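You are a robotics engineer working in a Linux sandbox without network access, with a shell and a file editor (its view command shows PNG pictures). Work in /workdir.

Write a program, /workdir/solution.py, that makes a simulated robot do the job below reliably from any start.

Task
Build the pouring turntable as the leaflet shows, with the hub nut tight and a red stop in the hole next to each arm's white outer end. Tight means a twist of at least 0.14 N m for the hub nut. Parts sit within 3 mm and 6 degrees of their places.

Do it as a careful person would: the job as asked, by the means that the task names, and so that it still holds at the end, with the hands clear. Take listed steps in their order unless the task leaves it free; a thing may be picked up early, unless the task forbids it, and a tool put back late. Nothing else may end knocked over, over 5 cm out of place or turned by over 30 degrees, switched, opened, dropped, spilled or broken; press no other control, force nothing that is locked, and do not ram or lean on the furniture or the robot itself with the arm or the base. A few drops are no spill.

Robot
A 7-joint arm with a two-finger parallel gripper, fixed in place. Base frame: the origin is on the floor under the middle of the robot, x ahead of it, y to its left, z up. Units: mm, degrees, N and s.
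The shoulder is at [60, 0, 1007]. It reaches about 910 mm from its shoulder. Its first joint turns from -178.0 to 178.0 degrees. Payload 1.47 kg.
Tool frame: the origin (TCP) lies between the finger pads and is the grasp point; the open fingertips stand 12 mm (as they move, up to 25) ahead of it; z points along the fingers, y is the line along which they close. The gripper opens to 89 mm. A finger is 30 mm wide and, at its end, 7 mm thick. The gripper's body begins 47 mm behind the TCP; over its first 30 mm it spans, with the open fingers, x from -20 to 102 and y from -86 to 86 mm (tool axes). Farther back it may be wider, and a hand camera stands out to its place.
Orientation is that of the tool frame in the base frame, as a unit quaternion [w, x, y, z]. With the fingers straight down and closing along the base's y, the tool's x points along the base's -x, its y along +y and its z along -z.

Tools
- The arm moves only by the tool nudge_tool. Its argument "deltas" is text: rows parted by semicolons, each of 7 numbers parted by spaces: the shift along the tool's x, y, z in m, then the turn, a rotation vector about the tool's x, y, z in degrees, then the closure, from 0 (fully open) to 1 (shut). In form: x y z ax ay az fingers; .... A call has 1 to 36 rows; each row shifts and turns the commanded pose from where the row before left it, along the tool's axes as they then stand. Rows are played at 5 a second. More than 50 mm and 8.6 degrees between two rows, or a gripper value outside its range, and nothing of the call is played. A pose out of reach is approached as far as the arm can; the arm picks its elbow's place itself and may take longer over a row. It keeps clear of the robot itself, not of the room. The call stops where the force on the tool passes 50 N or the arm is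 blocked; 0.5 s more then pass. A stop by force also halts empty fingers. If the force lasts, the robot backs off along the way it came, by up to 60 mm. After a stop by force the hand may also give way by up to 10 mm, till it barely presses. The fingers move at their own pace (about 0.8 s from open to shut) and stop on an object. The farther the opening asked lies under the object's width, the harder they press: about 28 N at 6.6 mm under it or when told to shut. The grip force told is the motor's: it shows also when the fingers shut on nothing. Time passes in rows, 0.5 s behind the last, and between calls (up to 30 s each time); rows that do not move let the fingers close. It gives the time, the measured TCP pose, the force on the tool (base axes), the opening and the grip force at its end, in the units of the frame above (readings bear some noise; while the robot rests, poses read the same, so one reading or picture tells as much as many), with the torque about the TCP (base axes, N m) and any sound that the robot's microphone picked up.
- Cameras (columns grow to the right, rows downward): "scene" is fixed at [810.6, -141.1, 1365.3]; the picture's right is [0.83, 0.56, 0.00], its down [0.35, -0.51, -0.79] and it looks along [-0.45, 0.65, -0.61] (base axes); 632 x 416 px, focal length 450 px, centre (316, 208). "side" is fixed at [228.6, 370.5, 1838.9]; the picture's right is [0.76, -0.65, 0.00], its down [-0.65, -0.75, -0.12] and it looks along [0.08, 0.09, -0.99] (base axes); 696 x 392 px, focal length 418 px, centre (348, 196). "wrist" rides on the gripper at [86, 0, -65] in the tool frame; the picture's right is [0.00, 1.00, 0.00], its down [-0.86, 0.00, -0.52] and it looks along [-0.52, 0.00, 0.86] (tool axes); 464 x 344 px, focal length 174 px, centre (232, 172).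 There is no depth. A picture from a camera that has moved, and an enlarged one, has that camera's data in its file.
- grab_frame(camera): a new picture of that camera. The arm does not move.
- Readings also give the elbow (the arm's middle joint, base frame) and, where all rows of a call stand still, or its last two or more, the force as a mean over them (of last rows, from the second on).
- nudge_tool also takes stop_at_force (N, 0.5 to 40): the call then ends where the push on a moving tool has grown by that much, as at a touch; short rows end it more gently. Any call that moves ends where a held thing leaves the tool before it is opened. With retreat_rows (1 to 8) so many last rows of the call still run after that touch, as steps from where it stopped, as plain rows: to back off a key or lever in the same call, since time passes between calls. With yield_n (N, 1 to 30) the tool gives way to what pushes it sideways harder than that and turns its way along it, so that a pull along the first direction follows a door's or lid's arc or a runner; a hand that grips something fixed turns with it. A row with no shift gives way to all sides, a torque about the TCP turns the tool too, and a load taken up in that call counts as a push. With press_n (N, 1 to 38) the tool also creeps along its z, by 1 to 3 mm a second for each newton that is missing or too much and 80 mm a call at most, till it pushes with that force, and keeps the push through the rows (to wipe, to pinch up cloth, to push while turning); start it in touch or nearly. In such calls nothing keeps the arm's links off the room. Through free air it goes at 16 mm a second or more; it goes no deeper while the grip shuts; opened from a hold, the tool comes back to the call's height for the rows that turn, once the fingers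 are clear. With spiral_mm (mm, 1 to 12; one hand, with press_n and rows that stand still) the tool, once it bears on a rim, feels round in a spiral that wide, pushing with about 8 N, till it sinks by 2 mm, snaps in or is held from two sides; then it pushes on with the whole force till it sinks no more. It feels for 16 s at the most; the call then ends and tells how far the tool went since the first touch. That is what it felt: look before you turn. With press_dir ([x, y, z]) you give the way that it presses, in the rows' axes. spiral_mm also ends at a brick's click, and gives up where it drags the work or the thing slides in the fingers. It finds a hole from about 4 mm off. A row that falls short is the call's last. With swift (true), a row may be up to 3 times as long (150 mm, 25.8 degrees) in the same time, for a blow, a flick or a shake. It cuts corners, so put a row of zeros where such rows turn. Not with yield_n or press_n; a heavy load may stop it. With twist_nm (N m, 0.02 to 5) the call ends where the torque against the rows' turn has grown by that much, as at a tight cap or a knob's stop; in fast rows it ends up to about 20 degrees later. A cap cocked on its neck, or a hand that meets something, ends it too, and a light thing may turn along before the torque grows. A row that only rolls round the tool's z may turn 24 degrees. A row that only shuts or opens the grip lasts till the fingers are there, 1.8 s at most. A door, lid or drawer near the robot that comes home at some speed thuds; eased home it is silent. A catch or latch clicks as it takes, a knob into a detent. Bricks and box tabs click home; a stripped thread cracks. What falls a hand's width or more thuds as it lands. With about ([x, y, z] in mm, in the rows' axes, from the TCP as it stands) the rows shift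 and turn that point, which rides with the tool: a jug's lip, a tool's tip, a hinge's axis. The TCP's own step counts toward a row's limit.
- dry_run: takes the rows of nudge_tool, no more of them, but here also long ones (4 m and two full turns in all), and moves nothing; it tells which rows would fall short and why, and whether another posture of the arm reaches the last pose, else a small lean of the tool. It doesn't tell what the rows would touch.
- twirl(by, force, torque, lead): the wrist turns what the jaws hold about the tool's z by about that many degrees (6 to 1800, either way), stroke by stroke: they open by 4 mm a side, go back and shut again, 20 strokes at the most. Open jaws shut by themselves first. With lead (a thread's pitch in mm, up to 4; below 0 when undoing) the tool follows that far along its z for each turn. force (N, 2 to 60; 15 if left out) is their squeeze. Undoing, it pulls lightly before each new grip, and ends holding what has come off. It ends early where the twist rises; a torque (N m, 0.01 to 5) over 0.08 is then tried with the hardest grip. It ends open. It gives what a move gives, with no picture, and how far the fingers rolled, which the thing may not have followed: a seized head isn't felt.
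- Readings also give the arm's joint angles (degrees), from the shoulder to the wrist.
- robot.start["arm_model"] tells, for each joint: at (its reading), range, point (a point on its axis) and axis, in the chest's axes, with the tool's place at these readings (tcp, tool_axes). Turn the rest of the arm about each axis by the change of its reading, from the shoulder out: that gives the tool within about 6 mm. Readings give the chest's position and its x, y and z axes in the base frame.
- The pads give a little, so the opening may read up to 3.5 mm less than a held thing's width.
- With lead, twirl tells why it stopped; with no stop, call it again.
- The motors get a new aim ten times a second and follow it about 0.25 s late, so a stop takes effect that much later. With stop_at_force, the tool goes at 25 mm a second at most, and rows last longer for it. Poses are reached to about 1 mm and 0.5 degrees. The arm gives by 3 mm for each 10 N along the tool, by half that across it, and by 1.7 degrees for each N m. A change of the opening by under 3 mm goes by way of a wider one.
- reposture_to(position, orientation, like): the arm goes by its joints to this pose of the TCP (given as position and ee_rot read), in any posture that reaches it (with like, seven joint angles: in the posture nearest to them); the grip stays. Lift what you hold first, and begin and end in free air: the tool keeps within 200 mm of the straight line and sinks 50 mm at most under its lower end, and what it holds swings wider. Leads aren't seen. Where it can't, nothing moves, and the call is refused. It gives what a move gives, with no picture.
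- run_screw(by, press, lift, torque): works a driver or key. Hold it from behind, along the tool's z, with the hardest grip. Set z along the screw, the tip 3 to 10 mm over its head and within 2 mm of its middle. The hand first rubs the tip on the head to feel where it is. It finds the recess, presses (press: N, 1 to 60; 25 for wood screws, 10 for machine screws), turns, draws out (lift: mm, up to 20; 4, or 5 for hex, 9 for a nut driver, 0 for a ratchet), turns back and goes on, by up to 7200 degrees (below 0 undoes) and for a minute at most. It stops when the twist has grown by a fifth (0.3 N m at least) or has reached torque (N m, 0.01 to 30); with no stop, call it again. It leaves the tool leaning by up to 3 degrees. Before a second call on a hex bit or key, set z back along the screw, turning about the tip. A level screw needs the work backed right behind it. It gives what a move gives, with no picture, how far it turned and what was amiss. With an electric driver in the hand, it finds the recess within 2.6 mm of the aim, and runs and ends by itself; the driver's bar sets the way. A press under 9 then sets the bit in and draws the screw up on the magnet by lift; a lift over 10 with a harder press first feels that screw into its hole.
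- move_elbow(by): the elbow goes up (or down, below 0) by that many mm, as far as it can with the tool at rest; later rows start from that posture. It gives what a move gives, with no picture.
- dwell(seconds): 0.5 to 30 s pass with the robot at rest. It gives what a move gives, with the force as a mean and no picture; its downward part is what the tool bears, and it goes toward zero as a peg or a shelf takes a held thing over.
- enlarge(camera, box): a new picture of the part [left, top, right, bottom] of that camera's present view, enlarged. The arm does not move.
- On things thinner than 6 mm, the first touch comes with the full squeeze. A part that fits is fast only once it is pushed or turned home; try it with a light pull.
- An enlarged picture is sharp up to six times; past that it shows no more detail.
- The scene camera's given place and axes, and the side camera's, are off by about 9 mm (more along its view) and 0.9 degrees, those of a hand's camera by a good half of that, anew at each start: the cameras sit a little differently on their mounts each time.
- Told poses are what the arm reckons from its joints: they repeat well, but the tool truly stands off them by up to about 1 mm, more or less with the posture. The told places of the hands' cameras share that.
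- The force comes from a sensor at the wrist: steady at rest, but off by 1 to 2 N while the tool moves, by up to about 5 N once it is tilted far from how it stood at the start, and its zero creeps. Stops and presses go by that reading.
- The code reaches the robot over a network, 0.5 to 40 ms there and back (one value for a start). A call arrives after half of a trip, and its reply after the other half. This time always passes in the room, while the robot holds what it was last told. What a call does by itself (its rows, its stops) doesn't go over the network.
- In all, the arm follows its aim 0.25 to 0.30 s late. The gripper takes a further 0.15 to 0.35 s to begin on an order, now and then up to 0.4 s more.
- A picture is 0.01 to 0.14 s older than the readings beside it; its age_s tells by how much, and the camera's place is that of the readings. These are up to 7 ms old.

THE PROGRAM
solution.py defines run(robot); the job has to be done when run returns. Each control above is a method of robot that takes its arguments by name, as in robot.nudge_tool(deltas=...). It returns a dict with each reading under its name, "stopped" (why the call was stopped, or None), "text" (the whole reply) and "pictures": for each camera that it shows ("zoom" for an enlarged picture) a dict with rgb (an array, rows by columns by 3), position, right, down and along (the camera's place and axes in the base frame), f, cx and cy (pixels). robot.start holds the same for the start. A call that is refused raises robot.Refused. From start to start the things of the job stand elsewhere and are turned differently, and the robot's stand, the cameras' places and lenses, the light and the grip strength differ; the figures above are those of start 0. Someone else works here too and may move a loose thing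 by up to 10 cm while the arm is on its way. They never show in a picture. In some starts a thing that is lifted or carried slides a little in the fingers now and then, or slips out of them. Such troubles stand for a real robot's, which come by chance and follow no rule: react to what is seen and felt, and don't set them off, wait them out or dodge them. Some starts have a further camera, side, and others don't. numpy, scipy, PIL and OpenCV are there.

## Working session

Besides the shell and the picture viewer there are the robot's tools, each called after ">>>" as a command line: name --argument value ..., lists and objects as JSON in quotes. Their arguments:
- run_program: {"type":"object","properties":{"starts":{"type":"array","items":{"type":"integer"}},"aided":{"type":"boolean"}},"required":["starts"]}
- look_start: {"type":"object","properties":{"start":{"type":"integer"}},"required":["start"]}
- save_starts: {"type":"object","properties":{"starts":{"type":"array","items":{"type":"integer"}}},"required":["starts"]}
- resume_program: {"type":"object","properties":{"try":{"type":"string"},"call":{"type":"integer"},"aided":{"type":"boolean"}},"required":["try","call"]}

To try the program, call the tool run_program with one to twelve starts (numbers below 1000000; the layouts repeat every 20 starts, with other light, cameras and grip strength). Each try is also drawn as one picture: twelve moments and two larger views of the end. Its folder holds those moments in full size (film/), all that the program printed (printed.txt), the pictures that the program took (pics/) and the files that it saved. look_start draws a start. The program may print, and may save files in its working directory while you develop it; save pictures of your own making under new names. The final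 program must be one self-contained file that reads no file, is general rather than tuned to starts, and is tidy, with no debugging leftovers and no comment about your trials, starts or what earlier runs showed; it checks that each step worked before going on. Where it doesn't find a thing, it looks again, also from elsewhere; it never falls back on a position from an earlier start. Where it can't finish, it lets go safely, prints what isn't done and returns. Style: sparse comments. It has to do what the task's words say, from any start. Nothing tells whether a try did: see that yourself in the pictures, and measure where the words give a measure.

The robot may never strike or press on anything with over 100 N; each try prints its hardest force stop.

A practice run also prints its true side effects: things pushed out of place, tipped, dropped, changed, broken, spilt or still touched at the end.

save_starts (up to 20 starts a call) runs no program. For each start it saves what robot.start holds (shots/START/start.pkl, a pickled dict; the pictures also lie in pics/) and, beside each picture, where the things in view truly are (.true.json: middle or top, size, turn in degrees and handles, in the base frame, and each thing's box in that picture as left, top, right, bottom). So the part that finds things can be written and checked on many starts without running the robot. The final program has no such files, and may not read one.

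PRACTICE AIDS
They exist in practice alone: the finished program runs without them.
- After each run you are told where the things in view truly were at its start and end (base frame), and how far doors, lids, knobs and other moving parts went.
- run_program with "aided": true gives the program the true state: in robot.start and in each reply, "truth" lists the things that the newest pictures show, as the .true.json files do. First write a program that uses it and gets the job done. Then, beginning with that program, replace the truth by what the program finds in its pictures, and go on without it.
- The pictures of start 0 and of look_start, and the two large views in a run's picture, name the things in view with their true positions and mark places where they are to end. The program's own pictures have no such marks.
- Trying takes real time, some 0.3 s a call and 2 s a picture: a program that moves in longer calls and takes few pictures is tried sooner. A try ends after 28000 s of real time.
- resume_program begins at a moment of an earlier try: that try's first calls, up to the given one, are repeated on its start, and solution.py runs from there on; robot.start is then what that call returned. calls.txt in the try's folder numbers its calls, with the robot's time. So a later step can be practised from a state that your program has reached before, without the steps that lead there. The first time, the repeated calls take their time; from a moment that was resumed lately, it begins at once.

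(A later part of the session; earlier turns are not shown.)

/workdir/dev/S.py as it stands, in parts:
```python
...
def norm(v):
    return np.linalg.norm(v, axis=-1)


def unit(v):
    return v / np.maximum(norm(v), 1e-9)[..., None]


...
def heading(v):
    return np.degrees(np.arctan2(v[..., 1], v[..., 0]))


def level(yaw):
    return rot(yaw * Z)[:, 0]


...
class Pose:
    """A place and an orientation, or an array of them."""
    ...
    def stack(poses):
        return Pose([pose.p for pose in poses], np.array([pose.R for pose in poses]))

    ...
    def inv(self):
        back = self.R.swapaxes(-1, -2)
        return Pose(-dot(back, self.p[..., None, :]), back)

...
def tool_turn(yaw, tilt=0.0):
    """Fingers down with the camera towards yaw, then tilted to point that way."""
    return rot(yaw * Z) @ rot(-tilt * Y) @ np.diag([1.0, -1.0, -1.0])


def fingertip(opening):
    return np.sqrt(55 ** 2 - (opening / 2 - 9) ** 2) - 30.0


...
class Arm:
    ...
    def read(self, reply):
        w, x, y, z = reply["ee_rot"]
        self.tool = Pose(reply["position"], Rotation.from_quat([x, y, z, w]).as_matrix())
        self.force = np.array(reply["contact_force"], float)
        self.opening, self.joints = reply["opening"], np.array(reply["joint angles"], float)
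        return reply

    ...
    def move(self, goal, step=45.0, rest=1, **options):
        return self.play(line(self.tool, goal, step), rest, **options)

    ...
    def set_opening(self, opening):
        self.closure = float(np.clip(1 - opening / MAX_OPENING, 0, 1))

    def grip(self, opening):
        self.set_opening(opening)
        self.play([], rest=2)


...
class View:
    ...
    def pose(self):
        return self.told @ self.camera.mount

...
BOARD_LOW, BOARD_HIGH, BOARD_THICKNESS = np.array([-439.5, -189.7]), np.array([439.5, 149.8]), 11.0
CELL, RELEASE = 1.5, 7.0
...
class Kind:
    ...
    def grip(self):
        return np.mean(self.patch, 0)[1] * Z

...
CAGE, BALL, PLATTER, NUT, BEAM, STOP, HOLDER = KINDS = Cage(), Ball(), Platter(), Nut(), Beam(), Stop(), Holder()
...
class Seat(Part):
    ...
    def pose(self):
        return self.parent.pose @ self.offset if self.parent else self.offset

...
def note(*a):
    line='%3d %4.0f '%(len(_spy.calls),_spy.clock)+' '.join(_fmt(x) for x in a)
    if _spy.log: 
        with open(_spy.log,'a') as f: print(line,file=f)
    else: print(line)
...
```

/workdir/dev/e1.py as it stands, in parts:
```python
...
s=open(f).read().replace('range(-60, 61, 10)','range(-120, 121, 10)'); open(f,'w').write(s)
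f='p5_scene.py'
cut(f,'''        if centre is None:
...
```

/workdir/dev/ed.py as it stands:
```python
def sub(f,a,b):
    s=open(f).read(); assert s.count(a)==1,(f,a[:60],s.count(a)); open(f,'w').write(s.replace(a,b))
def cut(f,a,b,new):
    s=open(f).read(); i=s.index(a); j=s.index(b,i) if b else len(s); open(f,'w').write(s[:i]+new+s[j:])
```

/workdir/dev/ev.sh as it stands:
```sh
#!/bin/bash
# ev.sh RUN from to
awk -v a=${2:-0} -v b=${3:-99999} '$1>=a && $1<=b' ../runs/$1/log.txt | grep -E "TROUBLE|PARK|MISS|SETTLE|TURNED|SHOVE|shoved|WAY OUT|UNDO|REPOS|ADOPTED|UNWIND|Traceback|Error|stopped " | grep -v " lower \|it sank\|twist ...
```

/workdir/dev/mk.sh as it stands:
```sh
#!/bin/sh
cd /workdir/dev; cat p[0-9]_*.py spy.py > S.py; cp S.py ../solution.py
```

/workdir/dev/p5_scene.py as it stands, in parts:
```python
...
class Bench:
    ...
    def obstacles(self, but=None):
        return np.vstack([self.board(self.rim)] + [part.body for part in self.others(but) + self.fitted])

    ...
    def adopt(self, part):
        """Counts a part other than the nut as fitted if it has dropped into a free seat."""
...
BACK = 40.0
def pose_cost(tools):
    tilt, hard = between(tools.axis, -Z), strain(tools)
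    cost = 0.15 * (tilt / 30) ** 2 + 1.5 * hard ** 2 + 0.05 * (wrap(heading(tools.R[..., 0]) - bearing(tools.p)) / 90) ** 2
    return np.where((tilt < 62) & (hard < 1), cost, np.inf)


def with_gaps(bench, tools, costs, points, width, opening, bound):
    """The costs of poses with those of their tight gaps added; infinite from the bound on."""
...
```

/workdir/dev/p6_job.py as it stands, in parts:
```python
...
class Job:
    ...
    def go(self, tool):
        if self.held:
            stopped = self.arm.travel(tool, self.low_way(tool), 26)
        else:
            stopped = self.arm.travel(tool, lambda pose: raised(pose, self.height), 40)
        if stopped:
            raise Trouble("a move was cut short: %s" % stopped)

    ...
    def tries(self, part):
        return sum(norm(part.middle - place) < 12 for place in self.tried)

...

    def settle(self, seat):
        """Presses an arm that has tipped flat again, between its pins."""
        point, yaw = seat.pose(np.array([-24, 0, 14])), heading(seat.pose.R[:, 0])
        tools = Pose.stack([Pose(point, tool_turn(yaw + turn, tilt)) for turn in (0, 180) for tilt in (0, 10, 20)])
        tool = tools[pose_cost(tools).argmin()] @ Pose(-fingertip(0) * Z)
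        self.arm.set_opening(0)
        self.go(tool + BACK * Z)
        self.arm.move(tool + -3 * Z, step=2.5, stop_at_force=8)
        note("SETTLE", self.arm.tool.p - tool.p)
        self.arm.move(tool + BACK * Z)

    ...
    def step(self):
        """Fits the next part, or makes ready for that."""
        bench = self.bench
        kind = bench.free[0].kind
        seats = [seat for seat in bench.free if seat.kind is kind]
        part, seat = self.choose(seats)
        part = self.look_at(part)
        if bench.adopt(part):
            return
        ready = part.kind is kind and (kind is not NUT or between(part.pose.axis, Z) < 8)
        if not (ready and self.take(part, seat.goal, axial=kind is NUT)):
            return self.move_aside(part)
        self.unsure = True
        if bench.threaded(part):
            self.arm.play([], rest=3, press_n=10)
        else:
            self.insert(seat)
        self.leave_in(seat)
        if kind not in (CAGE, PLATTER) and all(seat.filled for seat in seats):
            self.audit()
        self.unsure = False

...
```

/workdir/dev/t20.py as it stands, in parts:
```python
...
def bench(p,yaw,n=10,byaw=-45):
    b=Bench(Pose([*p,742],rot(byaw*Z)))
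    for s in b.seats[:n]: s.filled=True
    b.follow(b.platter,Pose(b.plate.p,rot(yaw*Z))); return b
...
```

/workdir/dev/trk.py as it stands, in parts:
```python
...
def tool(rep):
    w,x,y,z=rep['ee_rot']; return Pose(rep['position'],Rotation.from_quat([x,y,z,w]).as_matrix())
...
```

View /tmp/m.png

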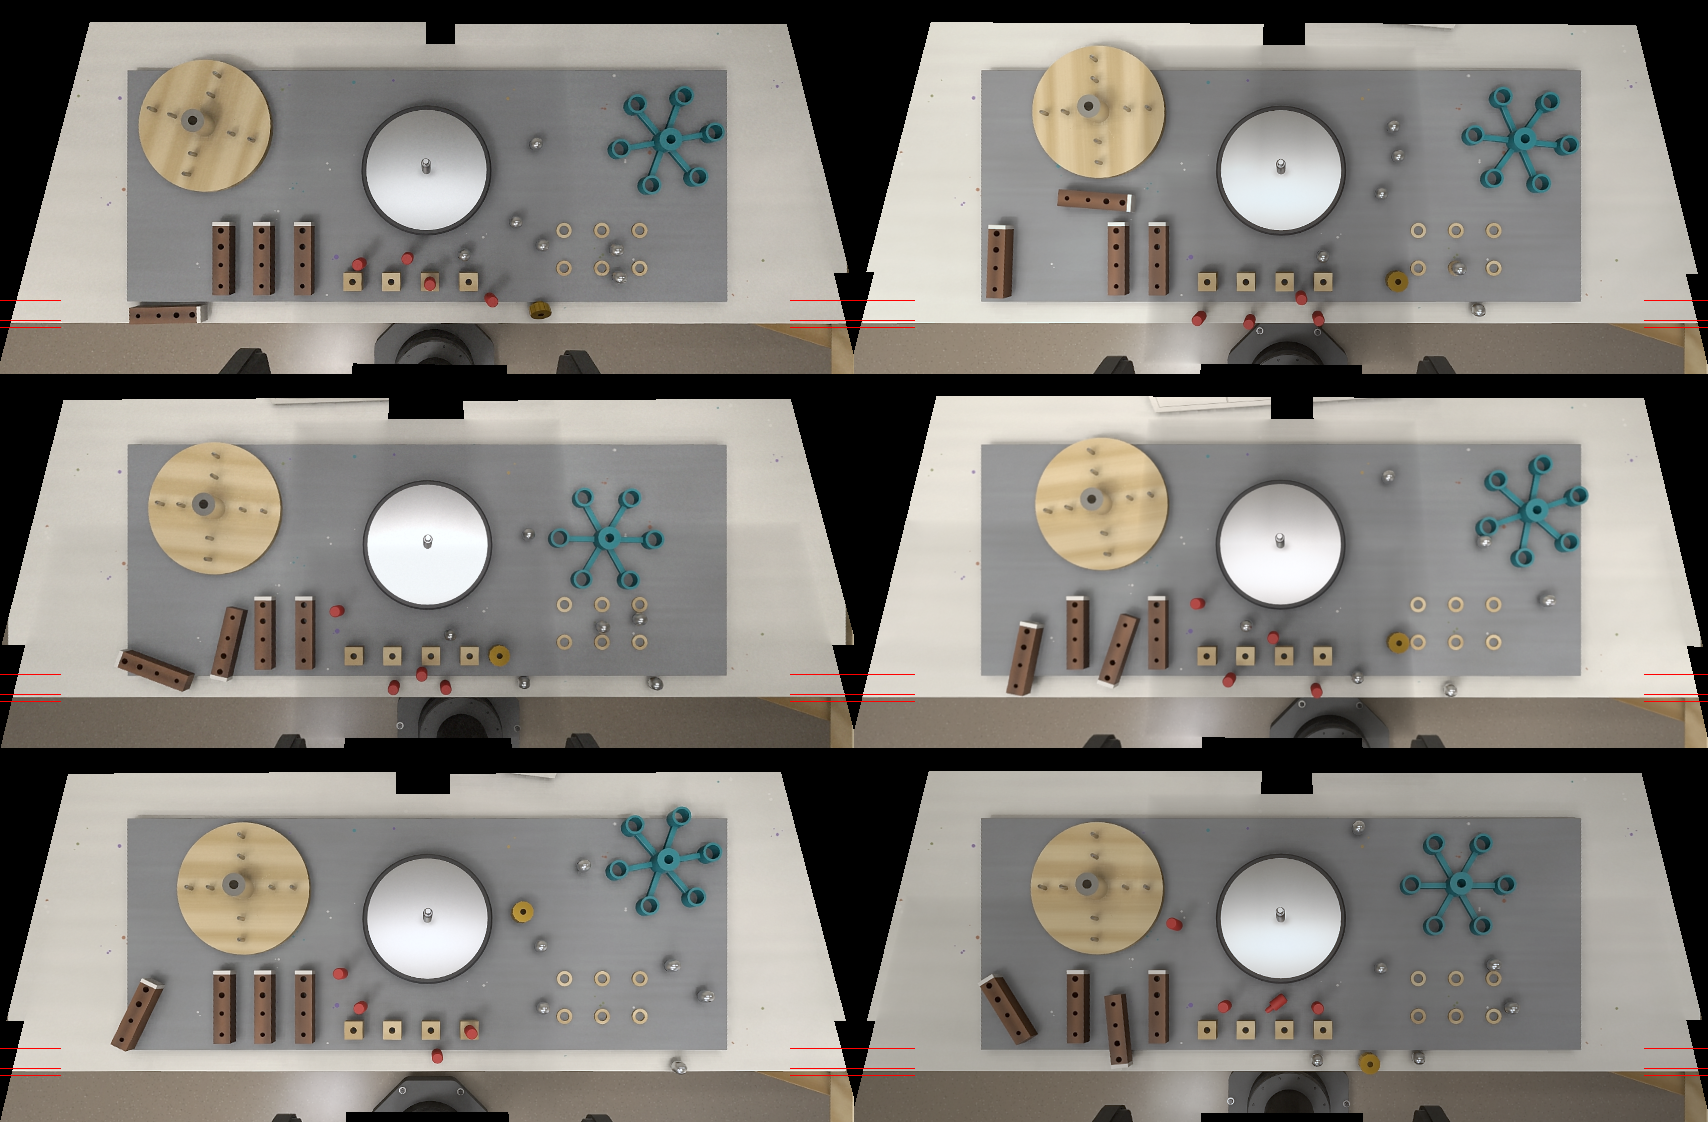

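```bash
cd /workdir/dev; python - <<'E'
from ed import *
s=open('p5_scene.py').read()
s=s.rstrip('\n')+'''


def plan_drag(bench, part):
    """For an arm that lies close along the board: a pose with a finger on the board, and the way off; else None."""
    q, yaw = bench.board.inv(part.middle), heading(part.pose.R[:, 0])
    out = bench.board.R[:, :2] @ (q[:2] - q[:2].clip(BOARD_LOW, BOARD_HIGH))
    if part.kind is BEAM and q[2] < -2 and 8 < norm(out) < 23.5:
        tools = Pose.stack([Pose(part.middle + x * level(yaw) + (0.27 * tilt - q[2]) * Z, tool_turn(yaw + turn, tilt))
                            for x, turn, tilt in product((0, 20, -20), (0, 180), (0, 10, 20))]) @ Pose(-fingertip(40) * Z)
        costs = with_gaps(bench, tools + 6 * Z, pose_cost(tools), bench.obstacles(but=part), BEAM.width, 40, np.inf)
        if costs.min() < np.inf:
            return tools[costs.argmin()], 25.5 * unit(out) - out
    return None


'''
open('p5_scene.py','w').write(s)
sub('p6_job.py','''    def settle(self, seat):''','''    def drag(self, tool, way):
        """Draws an arm off the board's edge, by the little of it that stands above the board."""
        arm = self.arm
        arm.set_opening(40)
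        self.go(tool + BACK * Z)
        arm.move(tool + 8 * Z, step=8)
        arm.move(tool + -3 * Z, step=1.5, rest=0, stop_at_force=2.5)
        note("DRAG", arm.tool.p - tool.p, arm.force, way)
        arm.move(arm.tool + Z)
        arm.grip(0)
        arm.move(arm.tool + way, step=1.5, stop_at_force=8)
        note("  dragged", arm.tool.p - tool.p, arm.force, arm.opening)
        arm.grip(BEAM.width + RELEASE)
        arm.move(arm.tool + BACK * Z, step=10)

    def settle(self, seat):''')
sub('p6_job.py','''        if bench.adopt(part):
            return
        ready =''','''        if bench.adopt(part):
            return
        drag = plan_drag(bench, part)
        if drag and self.tries(part) < 4:
            return self.drag(*drag)
        ready =''')
E
tail -5 p5_scene.py | cat -A | cut -c1-60; ./mk.sh; cat ../runs/027_start47/calls.txt | sed -n 298,303p | cut -c1-100
```

```text
        if costs.min() < np.inf:$
            return tools[costs.argmin()], 25.5 * unit(out) -
    return None$
$
$
298 618.0 s nudge_tool
299 619.9 s nudge_tool
300 619.9 s enlarge
301 621.2 s move_elbow
302 624.7 s nudge_tool
303 624.7 s enlarge
```

```bash
cd /workdir/dev; cp S.py S028.py; for r in 61 62 63 64 65 66 68 69 70 74; do echo == $r; ./ev.sh 027_start$r; done 2>&1 | cut -c1-110; grep -h calibrated ../runs/027*/log.txt
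```

```text
== 61
== 62
== 63
194  306 PARK [618.8 170.9 776.5] 40.00 0.00
== 64
== 65
169  266   stopped nudge_tool stopped in row 7: the held thing left the tool; the commanded pose is 
169  266 T stopped in row 7: the held thing left the tool; the commanded pose is now the measured on
363  751 WAY OUT [3.8 3.2 0. ]
== 66
 27   37 T the cage has moved
 33   44 T the cage is no longer there
211  321 PARK [493.9 325.  778.6] 0.00 90.00
232  361 PARK [499.8 316.9 773.5] 60.00 0.00
== 68
== 69
172  269 PARK [521.2 272.6 773.7] 0.00 90.00
241  552   stopped nudge_tool stopped in row 16: the held thing left the tool; the commanded pose is
241  552 T stopped in row 16: the held thing left the tool; the commanded pose is now the measured o
335  705 PARK [145.7 514.7 775.4] 45.00 45.00
== 70
 27   37 T the cage has moved
 31   41 T the cage is no longer there
== 74
 14   19 calibrated [424.5 451.1 760.8] 0.97 [5.5 2.3 4.1]
 13   18 calibrated [458.4 487.8 761.9] 0.98 [ 2.  -0.6  0.5]
 12   17 calibrated [318.5 488.1 762.3] 1.00 [ -4.   -5.  -12.2]
 14   19 calibrated [423.7 522.8 762.2] 1.00 [-5.6 -0.1 -3.4]
 12   17 calibrated [389.8 487.7 762.2] 0.98 [ 5.9 -2.8  2.3]
 12   17 calibrated [353.8 593.7 761.9] 0.99 [ 6.5 -2.2  3. ]
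 13   18 calibrated [493.7 523.5 761.9] 0.98 [ 2.9 -1.1  5.5]
 12   18 calibrated [423.6 454.3 762.2] 1.00 [-3.4 -4.  -8. ]
 13   19 calibrated [494.9 522.5 761.7] 1.00 [-5.8 -5.2 -3.1]
 14   19 calibrated [389.2 416.4 762.2] 1.00 [ 3.4 -1.1 -0.7]
 14   18 calibrated [390.4 488.4 762.5] 1.00 [0.3 1.8 6.4]
 14   19 calibrated [459.7 559.1 761.8] 0.99 [-5.8  6.7  4.8]
```

>>> run_program --starts '[47,67,87,71,72,73,75,76,77,78,79,80]' --aided true

```text
start 47: the program ran to its end; ended at 838 s after 449 calls; force stops 0; side effects: none; picture: runs/028_start47/film.png
truly, at the start (base frame, mm): ball cage middle [699.0, 240.0, 749.0], turned -155.0 degrees; steel ball middle [378.0, 330.0, 750.0], turned 69.0 degrees; steel ball middle [467.0, 260.0, 750.0], turned 43.0 degrees; steel ball middle [463.0, 311.0, 750.0], turned -66.0 degrees; steel ball middle [537.0, 180.0, 750.0], turned 49.0 degrees; steel ball middle [563.0, 369.0, 750.0], turned 9.0 degrees; steel ball middle [512.0, 150.0, 750.0], turned -11.0 degrees; turntable platter middle [245.0, 726.0, 756.0], turned 28.0 degrees; turntable arm middle [7.0, 574.0, 737.0], turned -44.0 degrees; canvas stop middle [266.0, 426.0, 758.0], turned -154.0 degrees; turntable arm middle [129.0, 571.0, 748.0], turned 45.0 degrees; canvas stop middle [319.0, 384.0, 758.0], turned -28.0 degrees; turntable arm middle [170.0, 530.0, 748.0], turned 45.0 degrees; canvas stop middle [316.0, 337.0, 760.0], turned -45.0 degrees; turntable arm middle [211.0, 489.0, 748.0], turned 45.0 degrees; canvas stop middle [360.0, 261.0, 758.0], turned 22.0 degrees
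truly, at the end (base frame, mm): ball cage middle [424.0, 453.0, 769.0], turned -125.0 degrees; steel ball middle [463.0, 509.0, 770.0], turned 80.0 degrees; steel ball middle [385.0, 397.0, 770.0], turned 64.0 degrees; steel ball middle [395.0, 514.0, 770.0], turned -46.0 degrees; steel ball middle [356.0, 458.0, 770.0], turned 79.0 degrees; steel ball middle [491.0, 447.0, 770.0], turned 19.0 degrees; steel ball middle [453.0, 391.0, 770.0], turned 20.0 degrees; turntable platter middle [425.0, 453.0, 795.0], turned -89.0 degrees; turntable arm middle [426.0, 370.0, 795.0], turned -89.0 degrees; canvas stop middle [548.0, 454.0, 807.0], turned -169.0 degrees; turntable arm middle [508.0, 454.0, 795.0], turned 0.0 degrees; canvas stop middle [423.0, 577.0, 807.0], turned -18.0 degrees; turntable arm middle [424.0, 536.0, 795.0], turned 91.0 degrees; canvas stop middle [426.0, 330.0, 807.0], turned -63.0 degrees; turntable arm middle [342.0, 452.0, 795.0], turned -179.0 degrees; canvas stop middle [302.0, 451.0, 807.0], turned -17.0 degrees

start 67: the program ran to its end; ended at 884 s after 452 calls; force stops 0; side effects: none; picture: runs/028_start67/film.png
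truly, at the start (base frame, mm): ball cage middle [699.0, 240.0, 749.0], turned -155.0 degrees; steel ball middle [378.0, 330.0, 750.0], turned 69.0 degrees; steel ball middle [467.0, 260.0, 750.0], turned 43.0 degrees; steel ball middle [463.0, 311.0, 750.0], turned -66.0 degrees; steel ball middle [537.0, 180.0, 750.0], turned 49.0 degrees; steel ball middle [563.0, 369.0, 750.0], turned 9.0 degrees; steel ball middle [512.0, 150.0, 750.0], turned -11.0 degrees; turntable platter middle [245.0, 726.0, 756.0], turned 28.0 degrees; turntable arm middle [7.0, 574.0, 737.0], turned -44.0 degrees; canvas stop middle [266.0, 426.0, 758.0], turned -154.0 degrees; turntable arm middle [129.0, 571.0, 748.0], turned 45.0 degrees; canvas stop middle [319.0, 384.0, 758.0], turned -28.0 degrees; turntable arm middle [170.0, 530.0, 748.0], turned 45.0 degrees; canvas stop middle [316.0, 337.0, 760.0], turned -45.0 degrees; turntable arm middle [211.0, 489.0, 748.0], turned 45.0 degrees; canvas stop middle [360.0, 261.0, 758.0], turned 22.0 degrees
truly, at the end (base frame, mm): ball cage middle [424.0, 453.0, 769.0], turned -125.0 degrees; steel ball middle [492.0, 447.0, 770.0], turned 69.0 degrees; steel ball middle [453.0, 391.0, 770.0], turned 54.0 degrees; steel ball middle [463.0, 509.0, 770.0], turned -47.0 degrees; steel ball middle [357.0, 459.0, 770.0], turned 79.0 degrees; steel ball middle [386.0, 397.0, 770.0], turned 29.0 degrees; steel ball middle [395.0, 514.0, 770.0], turned 30.0 degrees; turntable platter middle [424.0, 453.0, 795.0], turned -90.0 degrees; turntable arm middle [424.0, 371.0, 795.0], turned -90.0 degrees; canvas stop middle [548.0, 453.0, 807.0], turned -173.0 degrees; turntable arm middle [424.0, 536.0, 795.0], turned 90.0 degrees; canvas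 stop middle [424.0, 576.0, 807.0], turned -15.0 degrees; turntable arm middle [341.0, 453.0, 795.0], turned -179.0 degrees; canvas stop middle [423.0, 330.0, 807.0], turned -71.0 degrees; turntable arm middle [507.0, 453.0, 795.0], turned 0.0 degrees; canvas stop middle [301.0, 452.0, 807.0], turned -9.0 degrees

start 87: the program ran to its end; ended at 819 s after 425 calls; force stops 0; side effects: none; picture: runs/028_start87/film.png
truly, at the start (base frame, mm): ball cage middle [699.0, 240.0, 749.0], turned -155.0 degrees; steel ball middle [378.0, 330.0, 750.0], turned 69.0 degrees; steel ball middle [467.0, 260.0, 750.0], turned 43.0 degrees; steel ball middle [463.0, 311.0, 750.0], turned -66.0 degrees; steel ball middle [537.0, 180.0, 750.0], turned 49.0 degrees; steel ball middle [563.0, 369.0, 750.0], turned 9.0 degrees; steel ball middle [512.0, 150.0, 750.0], turned -11.0 degrees; turntable platter middle [245.0, 726.0, 756.0], turned 28.0 degrees; turntable arm middle [7.0, 574.0, 737.0], turned -44.0 degrees; canvas stop middle [266.0, 426.0, 758.0], turned -154.0 degrees; turntable arm middle [129.0, 571.0, 748.0], turned 45.0 degrees; canvas stop middle [319.0, 384.0, 758.0], turned -28.0 degrees; turntable arm middle [170.0, 530.0, 748.0], turned 45.0 degrees; canvas stop middle [316.0, 337.0, 760.0], turned -45.0 degrees; turntable arm middle [211.0, 489.0, 748.0], turned 45.0 degrees; canvas stop middle [360.0, 261.0, 758.0], turned 22.0 degrees
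truly, at the end (base frame, mm): ball cage middle [424.0, 453.0, 769.0], turned -125.0 degrees; steel ball middle [394.0, 514.0, 770.0], turned 81.0 degrees; steel ball middle [492.0, 448.0, 770.0], turned 54.0 degrees; steel ball middle [356.0, 459.0, 770.0], turned -46.0 degrees; steel ball middle [386.0, 397.0, 770.0], turned 80.0 degrees; steel ball middle [463.0, 509.0, 770.0], turned 30.0 degrees; steel ball middle [453.0, 392.0, 770.0], turned 20.0 degrees; turntable platter middle [424.0, 453.0, 795.0], turned -89.0 degrees; turntable arm middle [425.0, 370.0, 795.0], turned -90.0 degrees; canvas stop middle [548.0, 455.0, 807.0], turned -169.0 degrees; turntable arm middle [341.0, 451.0, 795.0], turned -178.0 degrees; canvas stop middle [423.0, 576.0, 807.0], turned -14.0 degrees; turntable arm middle [507.0, 454.0, 795.0], turned 1.0 degrees; canvas stop middle [425.0, 330.0, 807.0], turned -57.0 degrees; turntable arm middle [423.0, 536.0, 795.0], turned 91.0 degrees; canvas stop middle [301.0, 450.0, 807.0], turned -18.0 degrees

start 71: the program ran to its end; ended at 781 s after 411 calls; force stops 0; side effects: none; picture: runs/028_start71/film.png
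truly, at the start (base frame, mm): ball cage middle [566.0, 356.0, 749.0], turned 62.0 degrees; steel ball middle [399.0, 186.0, 750.0], turned -178.0 degrees; steel ball middle [488.0, 120.0, 750.0], turned -167.0 degrees; steel ball middle [271.0, 252.0, 739.0], turned 50.0 degrees; steel ball middle [503.0, 228.0, 750.0], turned -132.0 degrees; steel ball middle [472.0, 467.0, 750.0], turned 36.0 degrees; steel ball middle [521.0, 187.0, 750.0], turned 91.0 degrees; turntable platter middle [168.0, 740.0, 756.0], turned 139.0 degrees; turntable arm middle [-84.0, 647.0, 748.0], turned 111.0 degrees; canvas stop middle [57.0, 451.0, 747.0], turned -22.0 degrees; turntable arm middle [23.0, 606.0, 748.0], turned 45.0 degrees; canvas stop middle [156.0, 510.0, 749.0], turned -58.0 degrees; turntable arm middle [64.0, 565.0, 748.0], turned 45.0 degrees; canvas stop middle [211.0, 419.0, 758.0], turned -152.0 degrees; turntable arm middle [105.0, 524.0, 748.0], turned 45.0 degrees; canvas stop middle [187.0, 314.0, 747.0], turned 4.0 degrees
truly, at the end (base frame, mm): ball cage middle [318.0, 488.0, 769.0], turned 105.0 degrees; steel ball middle [252.0, 505.0, 770.0], turned -117.0 degrees; steel ball middle [270.0, 441.0, 770.0], turned -92.0 degrees; steel ball middle [366.0, 537.0, 770.0], turned 6.0 degrees; steel ball middle [300.0, 554.0, 770.0], turned 130.0 degrees; turntable platter middle [318.0, 488.0, 795.0], turned 90.0 degrees; turntable arm middle [401.0, 488.0, 795.0], turned 0.0 degrees; canvas stop middle [318.0, 611.0, 807.0], turned -2.0 degrees; turntable arm middle [318.0, 405.0, 795.0], turned -90.0 degrees; canvas stop middle [318.0, 365.0, 807.0], turned 19.0 degrees; turntable arm middle [318.0, 571.0, 795.0], turned 90.0 degrees; canvas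 stop middle [194.0, 488.0, 807.0], turned -126.0 degrees; turntable arm middle [235.0, 488.0, 795.0], turned 180.0 degrees; canvas stop middle [441.0, 488.0, 807.0], turned 4.0 degrees; hub nut middle [318.0, 488.0, 820.0], turned 105.0 degrees; turntable base middle [318.0, 488.0, 781.0], turned -45.0 degrees

start 72: the program ran to its end; ended at 759 s after 388 calls; force stops 0; side effects: none; picture: runs/028_start72/film.png
truly, at the start (base frame, mm): ball cage middle [655.0, 368.0, 749.0], turned 21.0 degrees; steel ball middle [457.0, 249.0, 750.0], turned -157.0 degrees; steel ball middle [524.0, 168.0, 750.0], turned 154.0 degrees; steel ball middle [506.0, 321.0, 750.0], turned 122.0 degrees; steel ball middle [246.0, 342.0, 739.0], turned -30.0 degrees; steel ball middle [388.0, 381.0, 750.0], turned -141.0 degrees; steel ball middle [582.0, 223.0, 750.0], turned -10.0 degrees; turntable platter middle [198.0, 743.0, 756.0], turned -45.0 degrees; turntable arm middle [-32.0, 684.0, 748.0], turned 166.0 degrees; canvas stop middle [137.0, 437.0, 747.0], turned 78.0 degrees; turntable arm middle [59.0, 641.0, 748.0], turned 45.0 degrees; canvas stop middle [187.0, 387.0, 747.0], turned -120.0 degrees; turntable arm middle [100.0, 600.0, 748.0], turned 45.0 degrees; canvas stop middle [257.0, 380.0, 754.0], turned -131.0 degrees; turntable arm middle [135.0, 520.0, 748.0], turned 44.0 degrees; canvas stop middle [314.0, 364.0, 758.0], turned 54.0 degrees
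truly, at the end (base frame, mm): ball cage middle [354.0, 523.0, 769.0], turned 85.0 degrees; steel ball middle [298.0, 563.0, 770.0], turned -127.0 degrees; steel ball middle [347.0, 456.0, 770.0], turned -166.0 degrees; steel ball middle [291.0, 495.0, 770.0], turned 152.0 degrees; steel ball middle [359.0, 591.0, 770.0], turned -21.0 degrees; steel ball middle [415.0, 552.0, 770.0], turned -131.0 degrees; steel ball middle [409.0, 484.0, 770.0], turned 21.0 degrees; turntable platter middle [353.0, 523.0, 795.0], turned -12.0 degrees; turntable arm middle [336.0, 442.0, 795.0], turned -102.0 degrees; canvas stop middle [231.0, 547.0, 807.0], turned 93.0 degrees; turntable arm middle [369.0, 604.0, 795.0], turned 80.0 degrees; canvas stop middle [376.0, 644.0, 807.0], turned -21.0 degrees; turntable arm middle [271.0, 540.0, 795.0], turned 170.0 degrees; canvas stop middle [328.0, 403.0, 807.0], turned 46.0 degrees; turntable arm middle [434.0, 507.0, 795.0], turned -12.0 degrees; canvas stop middle [474.0, 499.0, 807.0], turned 14.0 degrees

start 73: the program ran to its end; ended at 792 s after 405 calls; force stops 0; side effects: none; picture: runs/028_start73/film.png
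truly, at the start (base frame, mm): ball cage middle [617.0, 369.0, 749.0], turned -5.0 degrees; steel ball middle [393.0, 198.0, 739.0], turned -137.0 degrees; steel ball middle [548.0, 209.0, 750.0], turned -47.0 degrees; steel ball middle [570.0, 95.0, 750.0], turned 92.0 degrees; steel ball middle [538.0, 134.0, 750.0], turned 69.0 degrees; steel ball middle [648.0, 209.0, 750.0], turned -157.0 degrees; steel ball middle [426.0, 297.0, 750.0], turned 126.0 degrees; turntable platter middle [233.0, 707.0, 756.0], turned -45.0 degrees; turntable arm middle [-23.0, 684.0, 748.0], turned 39.0 degrees; canvas stop middle [277.0, 570.0, 758.0], turned -51.0 degrees; turntable arm middle [83.0, 596.0, 748.0], turned -137.0 degrees; canvas stop middle [242.0, 412.0, 760.0], turned -45.0 degrees; turntable arm middle [135.0, 565.0, 748.0], turned 45.0 degrees; canvas stop middle [286.0, 409.0, 758.0], turned 59.0 degrees; turntable arm middle [176.0, 524.0, 748.0], turned 45.0 degrees; canvas stop middle [292.0, 322.0, 758.0], turned -41.0 degrees
truly, at the end (base frame, mm): ball cage middle [389.0, 488.0, 769.0], turned 35.0 degrees; steel ball middle [443.0, 527.0, 770.0], turned -129.0 degrees; steel ball middle [326.0, 516.0, 770.0], turned -17.0 degrees; steel ball middle [395.0, 419.0, 770.0], turned 132.0 degrees; steel ball middle [333.0, 448.0, 770.0], turned 110.0 degrees; steel ball middle [451.0, 459.0, 770.0], turned -126.0 degrees; steel ball middle [382.0, 555.0, 770.0], turned 147.0 degrees; turntable platter middle [389.0, 487.0, 795.0], turned -88.0 degrees; turntable arm middle [471.0, 489.0, 795.0], turned 2.0 degrees; canvas stop middle [385.0, 610.0, 807.0], turned -56.0 degrees; turntable arm middle [391.0, 403.0, 795.0], turned -88.0 degrees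; canvas stop middle [511.0, 491.0, 807.0], turned -64.0 degrees; turntable arm middle [306.0, 484.0, 795.0], turned -178.0 degrees; canvas stop middle [392.0, 363.0, 807.0], turned 15.0 degrees; turntable arm middle [386.0, 569.0, 795.0], turned 92.0 degrees; canvas stop middle [266.0, 483.0, 807.0], turned -9.0 degrees

start 75: the program ran to its end; ended at 848 s after 430 calls; force stops 0; side effects: none; picture: runs/028_start75/film.png
truly, at the start (base frame, mm): ball cage middle [712.0, 313.0, 749.0], turned 119.0 degrees; steel ball middle [558.0, 93.0, 739.0], turned 141.0 degrees; steel ball middle [634.0, 225.0, 750.0], turned -142.0 degrees; steel ball middle [639.0, 485.0, 750.0], turned -64.0 degrees; steel ball middle [530.0, 359.0, 750.0], turned 108.0 degrees; steel ball middle [547.0, 167.0, 750.0], turned -168.0 degrees; steel ball middle [499.0, 158.0, 739.0], turned -4.0 degrees; turntable platter middle [255.0, 757.0, 756.0], turned -41.0 degrees; turntable arm middle [55.0, 716.0, 747.0], turned -51.0 degrees; canvas stop middle [237.0, 419.0, 747.0], turned -160.0 degrees; turntable arm middle [120.0, 599.0, 748.0], turned 27.0 degrees; canvas stop middle [318.0, 465.0, 758.0], turned 77.0 degrees; turntable arm middle [206.0, 565.0, 748.0], turned 45.0 degrees; canvas stop middle [372.0, 397.0, 758.0], turned -94.0 degrees; turntable arm middle [210.0, 506.0, 748.0], turned 44.0 degrees; canvas stop middle [364.0, 346.0, 754.0], turned -1.0 degrees
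truly, at the end (base frame, mm): steel ball middle [487.0, 549.0, 770.0], turned 151.0 degrees; steel ball middle [420.0, 543.0, 770.0], turned -15.0 degrees; steel ball middle [391.0, 482.0, 770.0], turned 128.0 degrees; steel ball middle [499.0, 432.0, 770.0], turned -137.0 degrees; steel ball middle [527.0, 493.0, 770.0], turned -5.0 degrees; turntable platter middle [460.0, 488.0, 795.0], turned 1.0 degrees; turntable arm middle [461.0, 405.0, 795.0], turned -89.0 degrees; canvas stop middle [583.0, 489.0, 807.0], turned -110.0 degrees; turntable arm middle [543.0, 489.0, 795.0], turned 0.0 degrees; canvas stop middle [462.0, 365.0, 807.0], turned -161.0 degrees; turntable arm middle [458.0, 571.0, 795.0], turned 92.0 degrees; canvas stop middle [458.0, 611.0, 807.0], turned 113.0 degrees; turntable arm middle [377.0, 486.0, 795.0], turned -179.0 degrees; canvas stop middle [337.0, 485.0, 807.0], turned 81.0 degrees; hub nut middle [460.0, 488.0, 820.0], turned 77.0 degrees; turntable base middle [460.0, 488.0, 781.0], turned -45.0 degrees

start 76: the program ran to its end; ended at 774 s after 400 calls; force stops 0; side effects: none; picture: runs/028_start76/film.png
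truly, at the start (base frame, mm): ball cage middle [589.0, 312.0, 749.0], turned 144.0 degrees; steel ball middle [396.0, 248.0, 750.0], turned 54.0 degrees; steel ball middle [284.0, 238.0, 739.0], turned 114.0 degrees; steel ball middle [406.0, 406.0, 750.0], turned 114.0 degrees; steel ball middle [469.0, 241.0, 750.0], turned 75.0 degrees; steel ball middle [436.0, 101.0, 750.0], turned -78.0 degrees; steel ball middle [365.0, 366.0, 750.0], turned -16.0 degrees; turntable platter middle [162.0, 707.0, 756.0], turned -45.0 degrees; turntable arm middle [-87.0, 677.0, 748.0], turned -114.0 degrees; canvas stop middle [192.0, 544.0, 758.0], turned 68.0 degrees; turntable arm middle [23.0, 606.0, 748.0], turned 45.0 degrees; canvas stop middle [124.0, 391.0, 747.0], turned 151.0 degrees; turntable arm middle [64.0, 565.0, 748.0], turned 45.0 degrees; canvas stop middle [223.0, 347.0, 758.0], turned -163.0 degrees; turntable arm middle [105.0, 524.0, 748.0], turned 45.0 degrees; canvas stop middle [291.0, 347.0, 758.0], turned -60.0 degrees
truly, at the end (base frame, mm): ball cage middle [318.0, 488.0, 769.0], turned 165.0 degrees; steel ball middle [252.0, 505.0, 770.0], turned 85.0 degrees; steel ball middle [385.0, 471.0, 770.0], turned 125.0 degrees; steel ball middle [336.0, 423.0, 770.0], turned 54.0 degrees; steel ball middle [270.0, 440.0, 770.0], turned 102.0 degrees; steel ball middle [301.0, 554.0, 770.0], turned -27.0 degrees; steel ball middle [366.0, 537.0, 770.0], turned -6.0 degrees; turntable platter middle [318.0, 488.0, 795.0], turned 0.0 degrees; turntable arm middle [318.0, 571.0, 795.0], turned 90.0 degrees; canvas stop middle [319.0, 366.0, 807.0], turned 41.0 degrees; turntable arm middle [235.0, 488.0, 795.0], turned -180.0 degrees; canvas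 stop middle [441.0, 488.0, 807.0], turned 155.0 degrees; turntable arm middle [318.0, 406.0, 795.0], turned -90.0 degrees; canvas stop middle [195.0, 488.0, 807.0], turned 131.0 degrees; turntable arm middle [401.0, 489.0, 795.0], turned 0.0 degrees; canvas stop middle [318.0, 611.0, 807.0], turned -91.0 degrees

start 77: the program ran to its end; ended at 992 s after 514 calls; force stops 0; side effects: none; picture: runs/028_start77/film.png
truly, at the start (base frame, mm): ball cage middle [691.0, 312.0, 749.0], turned -80.0 degrees; steel ball middle [510.0, 141.0, 750.0], turned -2.0 degrees; steel ball middle [479.0, 104.0, 739.0], turned -98.0 degrees; steel ball middle [547.0, 521.0, 750.0], turned 75.0 degrees; steel ball middle [453.0, 217.0, 750.0], turned 85.0 degrees; steel ball middle [612.0, 153.0, 750.0], turned -62.0 degrees; steel ball middle [497.0, 394.0, 750.0], turned -122.0 degrees; turntable platter middle [200.0, 747.0, 756.0], turned -44.0 degrees; turntable arm middle [53.0, 647.0, 748.0], turned 45.0 degrees; canvas stop middle [191.0, 475.0, 758.0], turned -118.0 degrees; turntable arm middle [94.0, 606.0, 748.0], turned 45.0 degrees; canvas stop middle [264.0, 444.0, 758.0], turned 28.0 degrees; turntable arm middle [135.0, 565.0, 748.0], turned 45.0 degrees; canvas stop middle [324.0, 377.0, 758.0], turned 126.0 degrees; turntable arm middle [176.0, 524.0, 748.0], turned 45.0 degrees; canvas stop middle [315.0, 265.0, 747.0], turned 150.0 degrees
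truly, at the end (base frame, mm): ball cage middle [389.0, 488.0, 769.0], turned -55.0 degrees; steel ball middle [360.0, 426.0, 770.0], turned 8.0 degrees; steel ball middle [417.0, 549.0, 770.0], turned -88.0 degrees; steel ball middle [428.0, 432.0, 770.0], turned -64.0 degrees; steel ball middle [322.0, 482.0, 770.0], turned 125.0 degrees; steel ball middle [456.0, 493.0, 770.0], turned -27.0 degrees; steel ball middle [350.0, 543.0, 770.0], turned -102.0 degrees; turntable platter middle [388.0, 488.0, 795.0], turned 1.0 degrees; turntable arm middle [471.0, 489.0, 795.0], turned 0.0 degrees; canvas stop middle [511.0, 489.0, 807.0], turned 130.0 degrees; turntable arm middle [388.0, 571.0, 795.0], turned 91.0 degrees; canvas stop middle [390.0, 365.0, 807.0], turned 17.0 degrees; turntable arm middle [389.0, 405.0, 795.0], turned -89.0 degrees; canvas stop middle [387.0, 611.0, 807.0], turned 144.0 degrees; turntable arm middle [305.0, 487.0, 795.0], turned -179.0 degrees; canvas stop middle [265.0, 486.0, 807.0], turned -180.0 degrees

start 78: the program ran to its end; ended at 857 s after 437 calls; force stops 0; side effects: none; picture: runs/028_start78/film.png
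truly, at the start (base frame, mm): ball cage middle [584.0, 327.0, 749.0], turned -87.0 degrees; steel ball middle [363.0, 186.0, 750.0], turned -36.0 degrees; steel ball middle [363.0, 250.0, 750.0], turned -12.0 degrees; steel ball middle [411.0, 199.0, 750.0], turned 41.0 degrees; steel ball middle [310.0, 326.0, 750.0], turned 93.0 degrees; steel ball middle [399.0, 101.0, 739.0], turned 110.0 degrees; steel ball middle [568.0, 113.0, 750.0], turned 28.0 degrees; turntable platter middle [266.0, 665.0, 756.0], turned 44.0 degrees; turntable arm middle [30.0, 722.0, 748.0], turned 79.0 degrees; canvas stop middle [186.0, 439.0, 758.0], turned -156.0 degrees; turntable arm middle [59.0, 571.0, 748.0], turned 45.0 degrees; canvas stop middle [194.0, 332.0, 747.0], turned -107.0 degrees; turntable arm middle [100.0, 530.0, 748.0], turned 45.0 degrees; canvas stop middle [286.0, 366.0, 749.0], turned 136.0 degrees; turntable arm middle [141.0, 489.0, 748.0], turned 45.0 degrees; canvas stop middle [284.0, 298.0, 760.0], turned -45.0 degrees
truly, at the end (base frame, mm): ball cage middle [353.0, 453.0, 769.0], turned -66.0 degrees; steel ball middle [313.0, 397.0, 770.0], turned -19.0 degrees; steel ball middle [381.0, 390.0, 770.0], turned 14.0 degrees; steel ball middle [286.0, 459.0, 770.0], turned 74.0 degrees; steel ball middle [325.0, 515.0, 770.0], turned 102.0 degrees; steel ball middle [393.0, 509.0, 770.0], turned 160.0 degrees; steel ball middle [420.0, 447.0, 770.0], turned 64.0 degrees; turntable platter middle [353.0, 453.0, 795.0], turned -1.0 degrees; turntable arm middle [436.0, 451.0, 795.0], turned -1.0 degrees; canvas stop middle [476.0, 450.0, 807.0], turned -121.0 degrees; turntable arm middle [355.0, 536.0, 795.0], turned 89.0 degrees; canvas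 stop middle [230.0, 456.0, 807.0], turned -83.0 degrees; turntable arm middle [270.0, 455.0, 795.0], turned 179.0 degrees; canvas stop middle [350.0, 331.0, 807.0], turned -75.0 degrees; turntable arm middle [352.0, 371.0, 795.0], turned -92.0 degrees; canvas stop middle [356.0, 576.0, 807.0], turned -57.0 degrees

start 79: the program ran to its end; ended at 748 s after 382 calls; force stops 0; side effects: none; picture: runs/028_start79/film.png
truly, at the start (base frame, mm): ball cage middle [660.0, 308.0, 749.0], turned -31.0 degrees; steel ball middle [518.0, 204.0, 750.0], turned -58.0 degrees; steel ball middle [559.0, 144.0, 750.0], turned -127.0 degrees; steel ball middle [451.0, 379.0, 750.0], turned 70.0 degrees; steel ball middle [462.0, 82.0, 750.0], turned -41.0 degrees; steel ball middle [368.0, 153.0, 739.0], turned -43.0 degrees; steel ball middle [366.0, 224.0, 750.0], turned -166.0 degrees; turntable platter middle [202.0, 707.0, 756.0], turned 39.0 degrees; turntable arm middle [-52.0, 655.0, 748.0], turned 49.0 degrees; canvas stop middle [231.0, 517.0, 758.0], turned -107.0 degrees; turntable arm middle [8.0, 548.0, 748.0], turned -178.0 degrees; canvas stop middle [223.0, 404.0, 758.0], turned 0.0 degrees; turntable arm middle [100.0, 530.0, 748.0], turned 45.0 degrees; canvas stop middle [184.0, 321.0, 747.0], turned -46.0 degrees; turntable arm middle [141.0, 489.0, 748.0], turned 45.0 degrees; canvas stop middle [255.0, 288.0, 758.0], turned -37.0 degrees
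truly, at the end (base frame, mm): ball cage middle [354.0, 452.0, 769.0], turned 104.0 degrees; steel ball middle [288.0, 470.0, 770.0], turned -18.0 degrees; steel ball middle [419.0, 433.0, 770.0], turned -82.0 degrees; steel ball middle [370.0, 386.0, 770.0], turned 140.0 degrees; steel ball middle [402.0, 500.0, 770.0], turned -1.0 degrees; steel ball middle [337.0, 518.0, 770.0], turned -30.0 degrees; steel ball middle [305.0, 405.0, 770.0], turned -158.0 degrees; turntable platter middle [354.0, 452.0, 795.0], turned 0.0 degrees; turntable arm middle [354.0, 369.0, 795.0], turned -91.0 degrees; canvas stop middle [354.0, 328.0, 807.0], turned -138.0 degrees; turntable arm middle [353.0, 535.0, 795.0], turned 90.0 degrees; canvas stop middle [353.0, 575.0, 807.0], turned 7.0 degrees; turntable arm middle [437.0, 452.0, 795.0], turned 0.0 degrees; canvas stop middle [231.0, 450.0, 807.0], turned -50.0 degrees; turntable arm middle [271.0, 451.0, 795.0], turned -179.0 degrees; canvas stop middle [477.0, 452.0, 807.0], turned -28.0 degrees

start 80: the program ran to its end; ended at 830 s after 430 calls; force stops 0; side effects: none; picture: runs/028_start80/film.png
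truly, at the start (base frame, mm): ball cage middle [662.0, 341.0, 749.0], turned 61.0 degrees; steel ball middle [581.0, 197.0, 750.0], turned -174.0 degrees; steel ball middle [494.0, 412.0, 750.0], turned 31.0 degrees; steel ball middle [499.0, 281.0, 750.0], turned 56.0 degrees; steel ball middle [412.0, 280.0, 750.0], turned 170.0 degrees; steel ball middle [554.0, 513.0, 750.0], turned -18.0 degrees; steel ball middle [365.0, 342.0, 750.0], turned 60.0 degrees; turntable platter middle [233.0, 778.0, 756.0], turned -45.0 degrees; turntable arm middle [-34.0, 724.0, 748.0], turned 145.0 degrees; canvas stop middle [179.0, 465.0, 747.0], turned -103.0 degrees; turntable arm middle [94.0, 677.0, 748.0], turned 45.0 degrees; canvas stop middle [262.0, 511.0, 758.0], turned 12.0 degrees; turntable arm middle [113.0, 602.0, 748.0], turned -127.0 degrees; canvas stop middle [281.0, 443.0, 760.0], turned -45.0 degrees; turntable arm middle [176.0, 595.0, 748.0], turned 45.0 degrees; canvas stop middle [357.0, 434.0, 749.0], turned 135.0 degrees
truly, at the end (base frame, mm): steel ball middle [439.0, 605.0, 770.0], turned -146.0 degrees; steel ball middle [338.0, 513.0, 770.0], turned 33.0 degrees; steel ball middle [403.0, 493.0, 770.0], turned 110.0 degrees; steel ball middle [325.0, 581.0, 770.0], turned 118.0 degrees; steel ball middle [375.0, 625.0, 770.0], turned -88.0 degrees; steel ball middle [454.0, 538.0, 770.0], turned -138.0 degrees; turntable platter middle [389.0, 559.0, 795.0], turned 27.0 degrees; turntable arm middle [427.0, 486.0, 795.0], turned -62.0 degrees; canvas stop middle [334.0, 669.0, 807.0], turned 7.0 degrees; turntable arm middle [352.0, 633.0, 795.0], turned 117.0 degrees; canvas stop middle [499.0, 614.0, 807.0], turned 105.0 degrees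; turntable arm middle [315.0, 521.0, 795.0], turned -153.0 degrees; canvas stop middle [279.0, 503.0, 807.0], turned -3.0 degrees; turntable arm middle [463.0, 596.0, 795.0], turned 27.0 degrees; canvas stop middle [446.0, 450.0, 807.0], turned -55.0 degrees; hub nut middle [389.0, 559.0, 820.0], turned -99.0 degrees
```

```bash
cd /workdir/dev; for r in 47 67 87 71 72 73 75 76 77 78 79 80; do echo == $r; ./ev.sh 028_start$r; done 2>&1 | cut -c1-110; grep -h -i "drag" ../runs/028*/log.txt; grep -h -A2 "dragged" ../runs/028*/log.txt | grep plan
```

```text
== 47
149  220 T the ball has moved
155  227 T the ball is no longer there
        x2
216  340 PARK [622.2 100.6 775.1] 40.00 0.00
327  656 T the arm is no longer there
== 67
172  283 MISS
197  318 PARK [563.1 302.5 776.6] 40.00 0.00
224  360   stopped nudge_tool stopped in row 1: the held thing left the tool; the commanded pose is 
224  360 T stopped in row 1: the held thing left the tool; the commanded pose is now the measured on
== 87
203  321 PARK [621.9 101.6 777. ] 40.00 0.00
== 71
346  683 PARK [139.6 535.7 772.3] 0.00 90.00
== 72
== 73
194  305 PARK [585.4 138.9 775.7] 40.00 0.00
245  546 T the arm has moved
== 75
111  158 T the ball has moved
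153  215 T the ball is no longer there
213  325   stopped nudge_tool stopped in row 1: the held thing left the tool; the commanded pose is 
213  325 T stopped in row 1: the held thing left the tool; the commanded pose is now the measured on
415  816 WAY OUT [-3.8  3.2  0. ]
== 76
201  298 PARK [462.5 350.6 774.6] 10.00 0.00
== 77
 33   49   stopped nudge_tool stopped in row 8: the held thing left the tool; the commanded pose is 
 33   49 T stopped in row 8: the held thing left the tool; the commanded pose is now the measured on
202  317   stopped nudge_tool stopped in row 10: the held thing left the tool; the commanded pose is
202  317 T stopped in row 10: the held thing left the tool; the commanded pose is now the measured o
249  412   stopped nudge_tool stopped in row 2: the held thing left the tool; the commanded pose is 
249  412 T stopped in row 2: the held thing left the tool; the commanded pose is now the measured on
373  765   stopped nudge_tool stopped in row 8: the held thing left the tool; the commanded pose is 
373  765 T stopped in row 8: the held thing left the tool; the commanded pose is now the measured on
401  813 PARK [110.1 523.7 776.6] 53.15 45.00
== 78
170  260 PARK [494.7 326.7 771.8] 0.00 90.00
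387  761 T the stop cannot be seated as it is held
387  761 PARK [507.6 309.  772.7] 48.99 90.00
424  834 MISS
== 79
146  212 T the ball has moved
== 80
281  571 T the arm is no longer there
381  741 TURNED [-0.2 -0.5 -0.4] [-0.4  0.2 -0.5]
387  752 T there is no grasp on the stop
397  769 PARK [577.8 219.5 771. ] 0.00 90.00
337  670 DRAG [-0.2 -0.1 -0.4] [-0.4 -0.2  0.2] [-3.4 -3.4  0. ]
340  673   dragged [-3.5 -4.   0.3] [-0.3  0.4 -0.1] 24.10
341  716 DRAG [-0.7  0.8 -1. ] [ 0.1 -0.5  1.1] [-4.2 -4.2 -0. ]
344  720   dragged [-4.1 -4.4 -0. ] [ 0.3 -0.1  0.5] 24.10
310  648 DRAG [-0.3  0.5 -1.2] [-0.6 -0.8  0. ] [-4.2 -4.2 -0. ]
313  652   dragged [-4.4 -4.1 -0.3] [-0.9 -0.1 -0.6] 24.00
348  683 plan arm 0.66 31 [ 0.   0.  21.9] 0.00 [508.2  -0.9  42.  -39.1]
352  729 plan arm 0.81 31 [-10.    0.   21.9] 0.00 [519.2  -0.8  43.9 -38.1]
321  661 plan arm 0.76 31 [ 0.   0.  21.9] 0.00 [507.1  -1.3  41.5 -38.4]
```

```bash
cd /workdir/dev; awk '$1>=160 && $1<=182' ../runs/028_start67/log.txt | cut -c1-150;  echo; awk '$1>=370 && $1<=432' ../runs/028_start78/log.txt | grep -v "  sits" | cut -c1-150
```

```text
161  262 inspect plat:89(e3) [244.6 727.4 742.2]
161  262 plan platter 0.42 45 [-10.    0.   18.6] 20.00 [610.3  16.6  42.8 -45.1]
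163  266 pregrasp platter 0.89 [ 0.1  0.1 -0. ] [ 0.1 -0.  -0. ] <pic 163>
166  271 gripped 31.40 [-0.2 -0.5  0.5]
170  278 inhand platter 0.89 [ 0.8 -0.  -0.3] [ 0.4  0.  -2.2] <pic 170>
172  283 lower [-0.9  0.3 17.1] [-2.5 -1.  -1. ] stopped in row 14: the force o
172  283 MISS
176  287 inhand platter 0.52 [0.  0.  0.7] [ 2.5 -5.4 -5.9] <pic 176>
178  288 inhand platter 0.90 [ 0.   0.  -0.1] [ 1.4 -0.1 -3.1] <pic 178>
180  290 inhand platter 0.91 [-0.  0. -0.] [ 0.  0. -0.] <pic 180>
182  295 lower [-0.8  0.3 -0.6] [-1.4 -2.3  0.8] 

371  741 pregrasp stop 0.95 [ 1.  -0.1 -2.2] [-4.  -2.8 -0.4] <pic 371>
374  746 gripped 15.60 [-0.4 -1.   0.8]
377  754 inhand stop 0.53 [1.2 0.7 0.4] [ 2.4 -5.8 -1.8] <pic 377>
378  754   parent arm 0.94 [1.3 0.6 0.2] 0.24 <pic 378>
380  756 inhand stop 0.77 [-1.3 -0.8  0.9] [-2.   6.7  1.6] <pic 380>
381  756   parent arm 0.93 [ 1.   0.7 -0.1] 0.16 <pic 381>
383  758 inhand stop 0.63 [ 0.9 -0.   0.5] [ -0.1 -11.    0.1] <pic 383>
384  758   parent arm 0.93 [1.1 1.  0. ] 0.25 <pic 384>
386  761 inhand stop 0.93 [-1.3  0.  -0.1] [ 0.1 11.1 -0.1] <pic 386>
387  761   parent arm 0.96 [1.  0.3 0.1] 0.22 <pic 387>
387  761 TROUBLE the stop cannot be seated as it is held
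387  761 PARK [507.6 309.  772.7] 48.99 90.00
390  771   down [ 0.  -0.  -0.8] [-0.5 -1.2  1.2]
396  780 inspect stop:99(e2 t93/90) [507.6 309.  741.8]
398  783 AGAIN 0.51 [ 0.6 -0.2 -0. ] <pic 398>
402  797 track platter 0.79 [ 0.2  0.2 -0.4] 0.10 yaw_err -0.1 <pic 400>
402  797 audit xxxxxxxxxxxxxxxxx.
406  805 inspect  [351.4 453.4 741.8]
411  810 inspect stop:98(e1 t89/90) [499.7 317.6 741.8]
411  810 plan stop 2.44 29 [-10.    0.   23.5] 30.00 [ 537.5   54.2   79.2 -142.5]
414  817 pregrasp stop 0.94 [0.5 0.4 0.2] [ 0.6  0.4 -0.2] <pic 414>
417  821 gripped 15.60 [-0.6 -1.7  0.8]
421  831 inhand stop 0.94 [-1.9 -0.   1.1] [-0.2  1.6  0.1] <pic 421>
422  831   parent arm 0.92 [ 0.9  0.2 -0.1] 0.08 <pic 422>
424  834 lower [ 0.2 -0.3  6.7] [-0.4 -1.6  0.7] stopped in row 5: the force on
424  834 MISS
427  837 inhand stop 0.97 [-1.1 -0.   1. ] [-0.  -0.4  0. ] <pic 427>
428  837   parent arm 0.92 [ 0.7  0.6 -0.2] -0.44 <pic 428>
430  840 lower [0.3 0.2 0.6] [-0.2 -1.6  0.5] 
```

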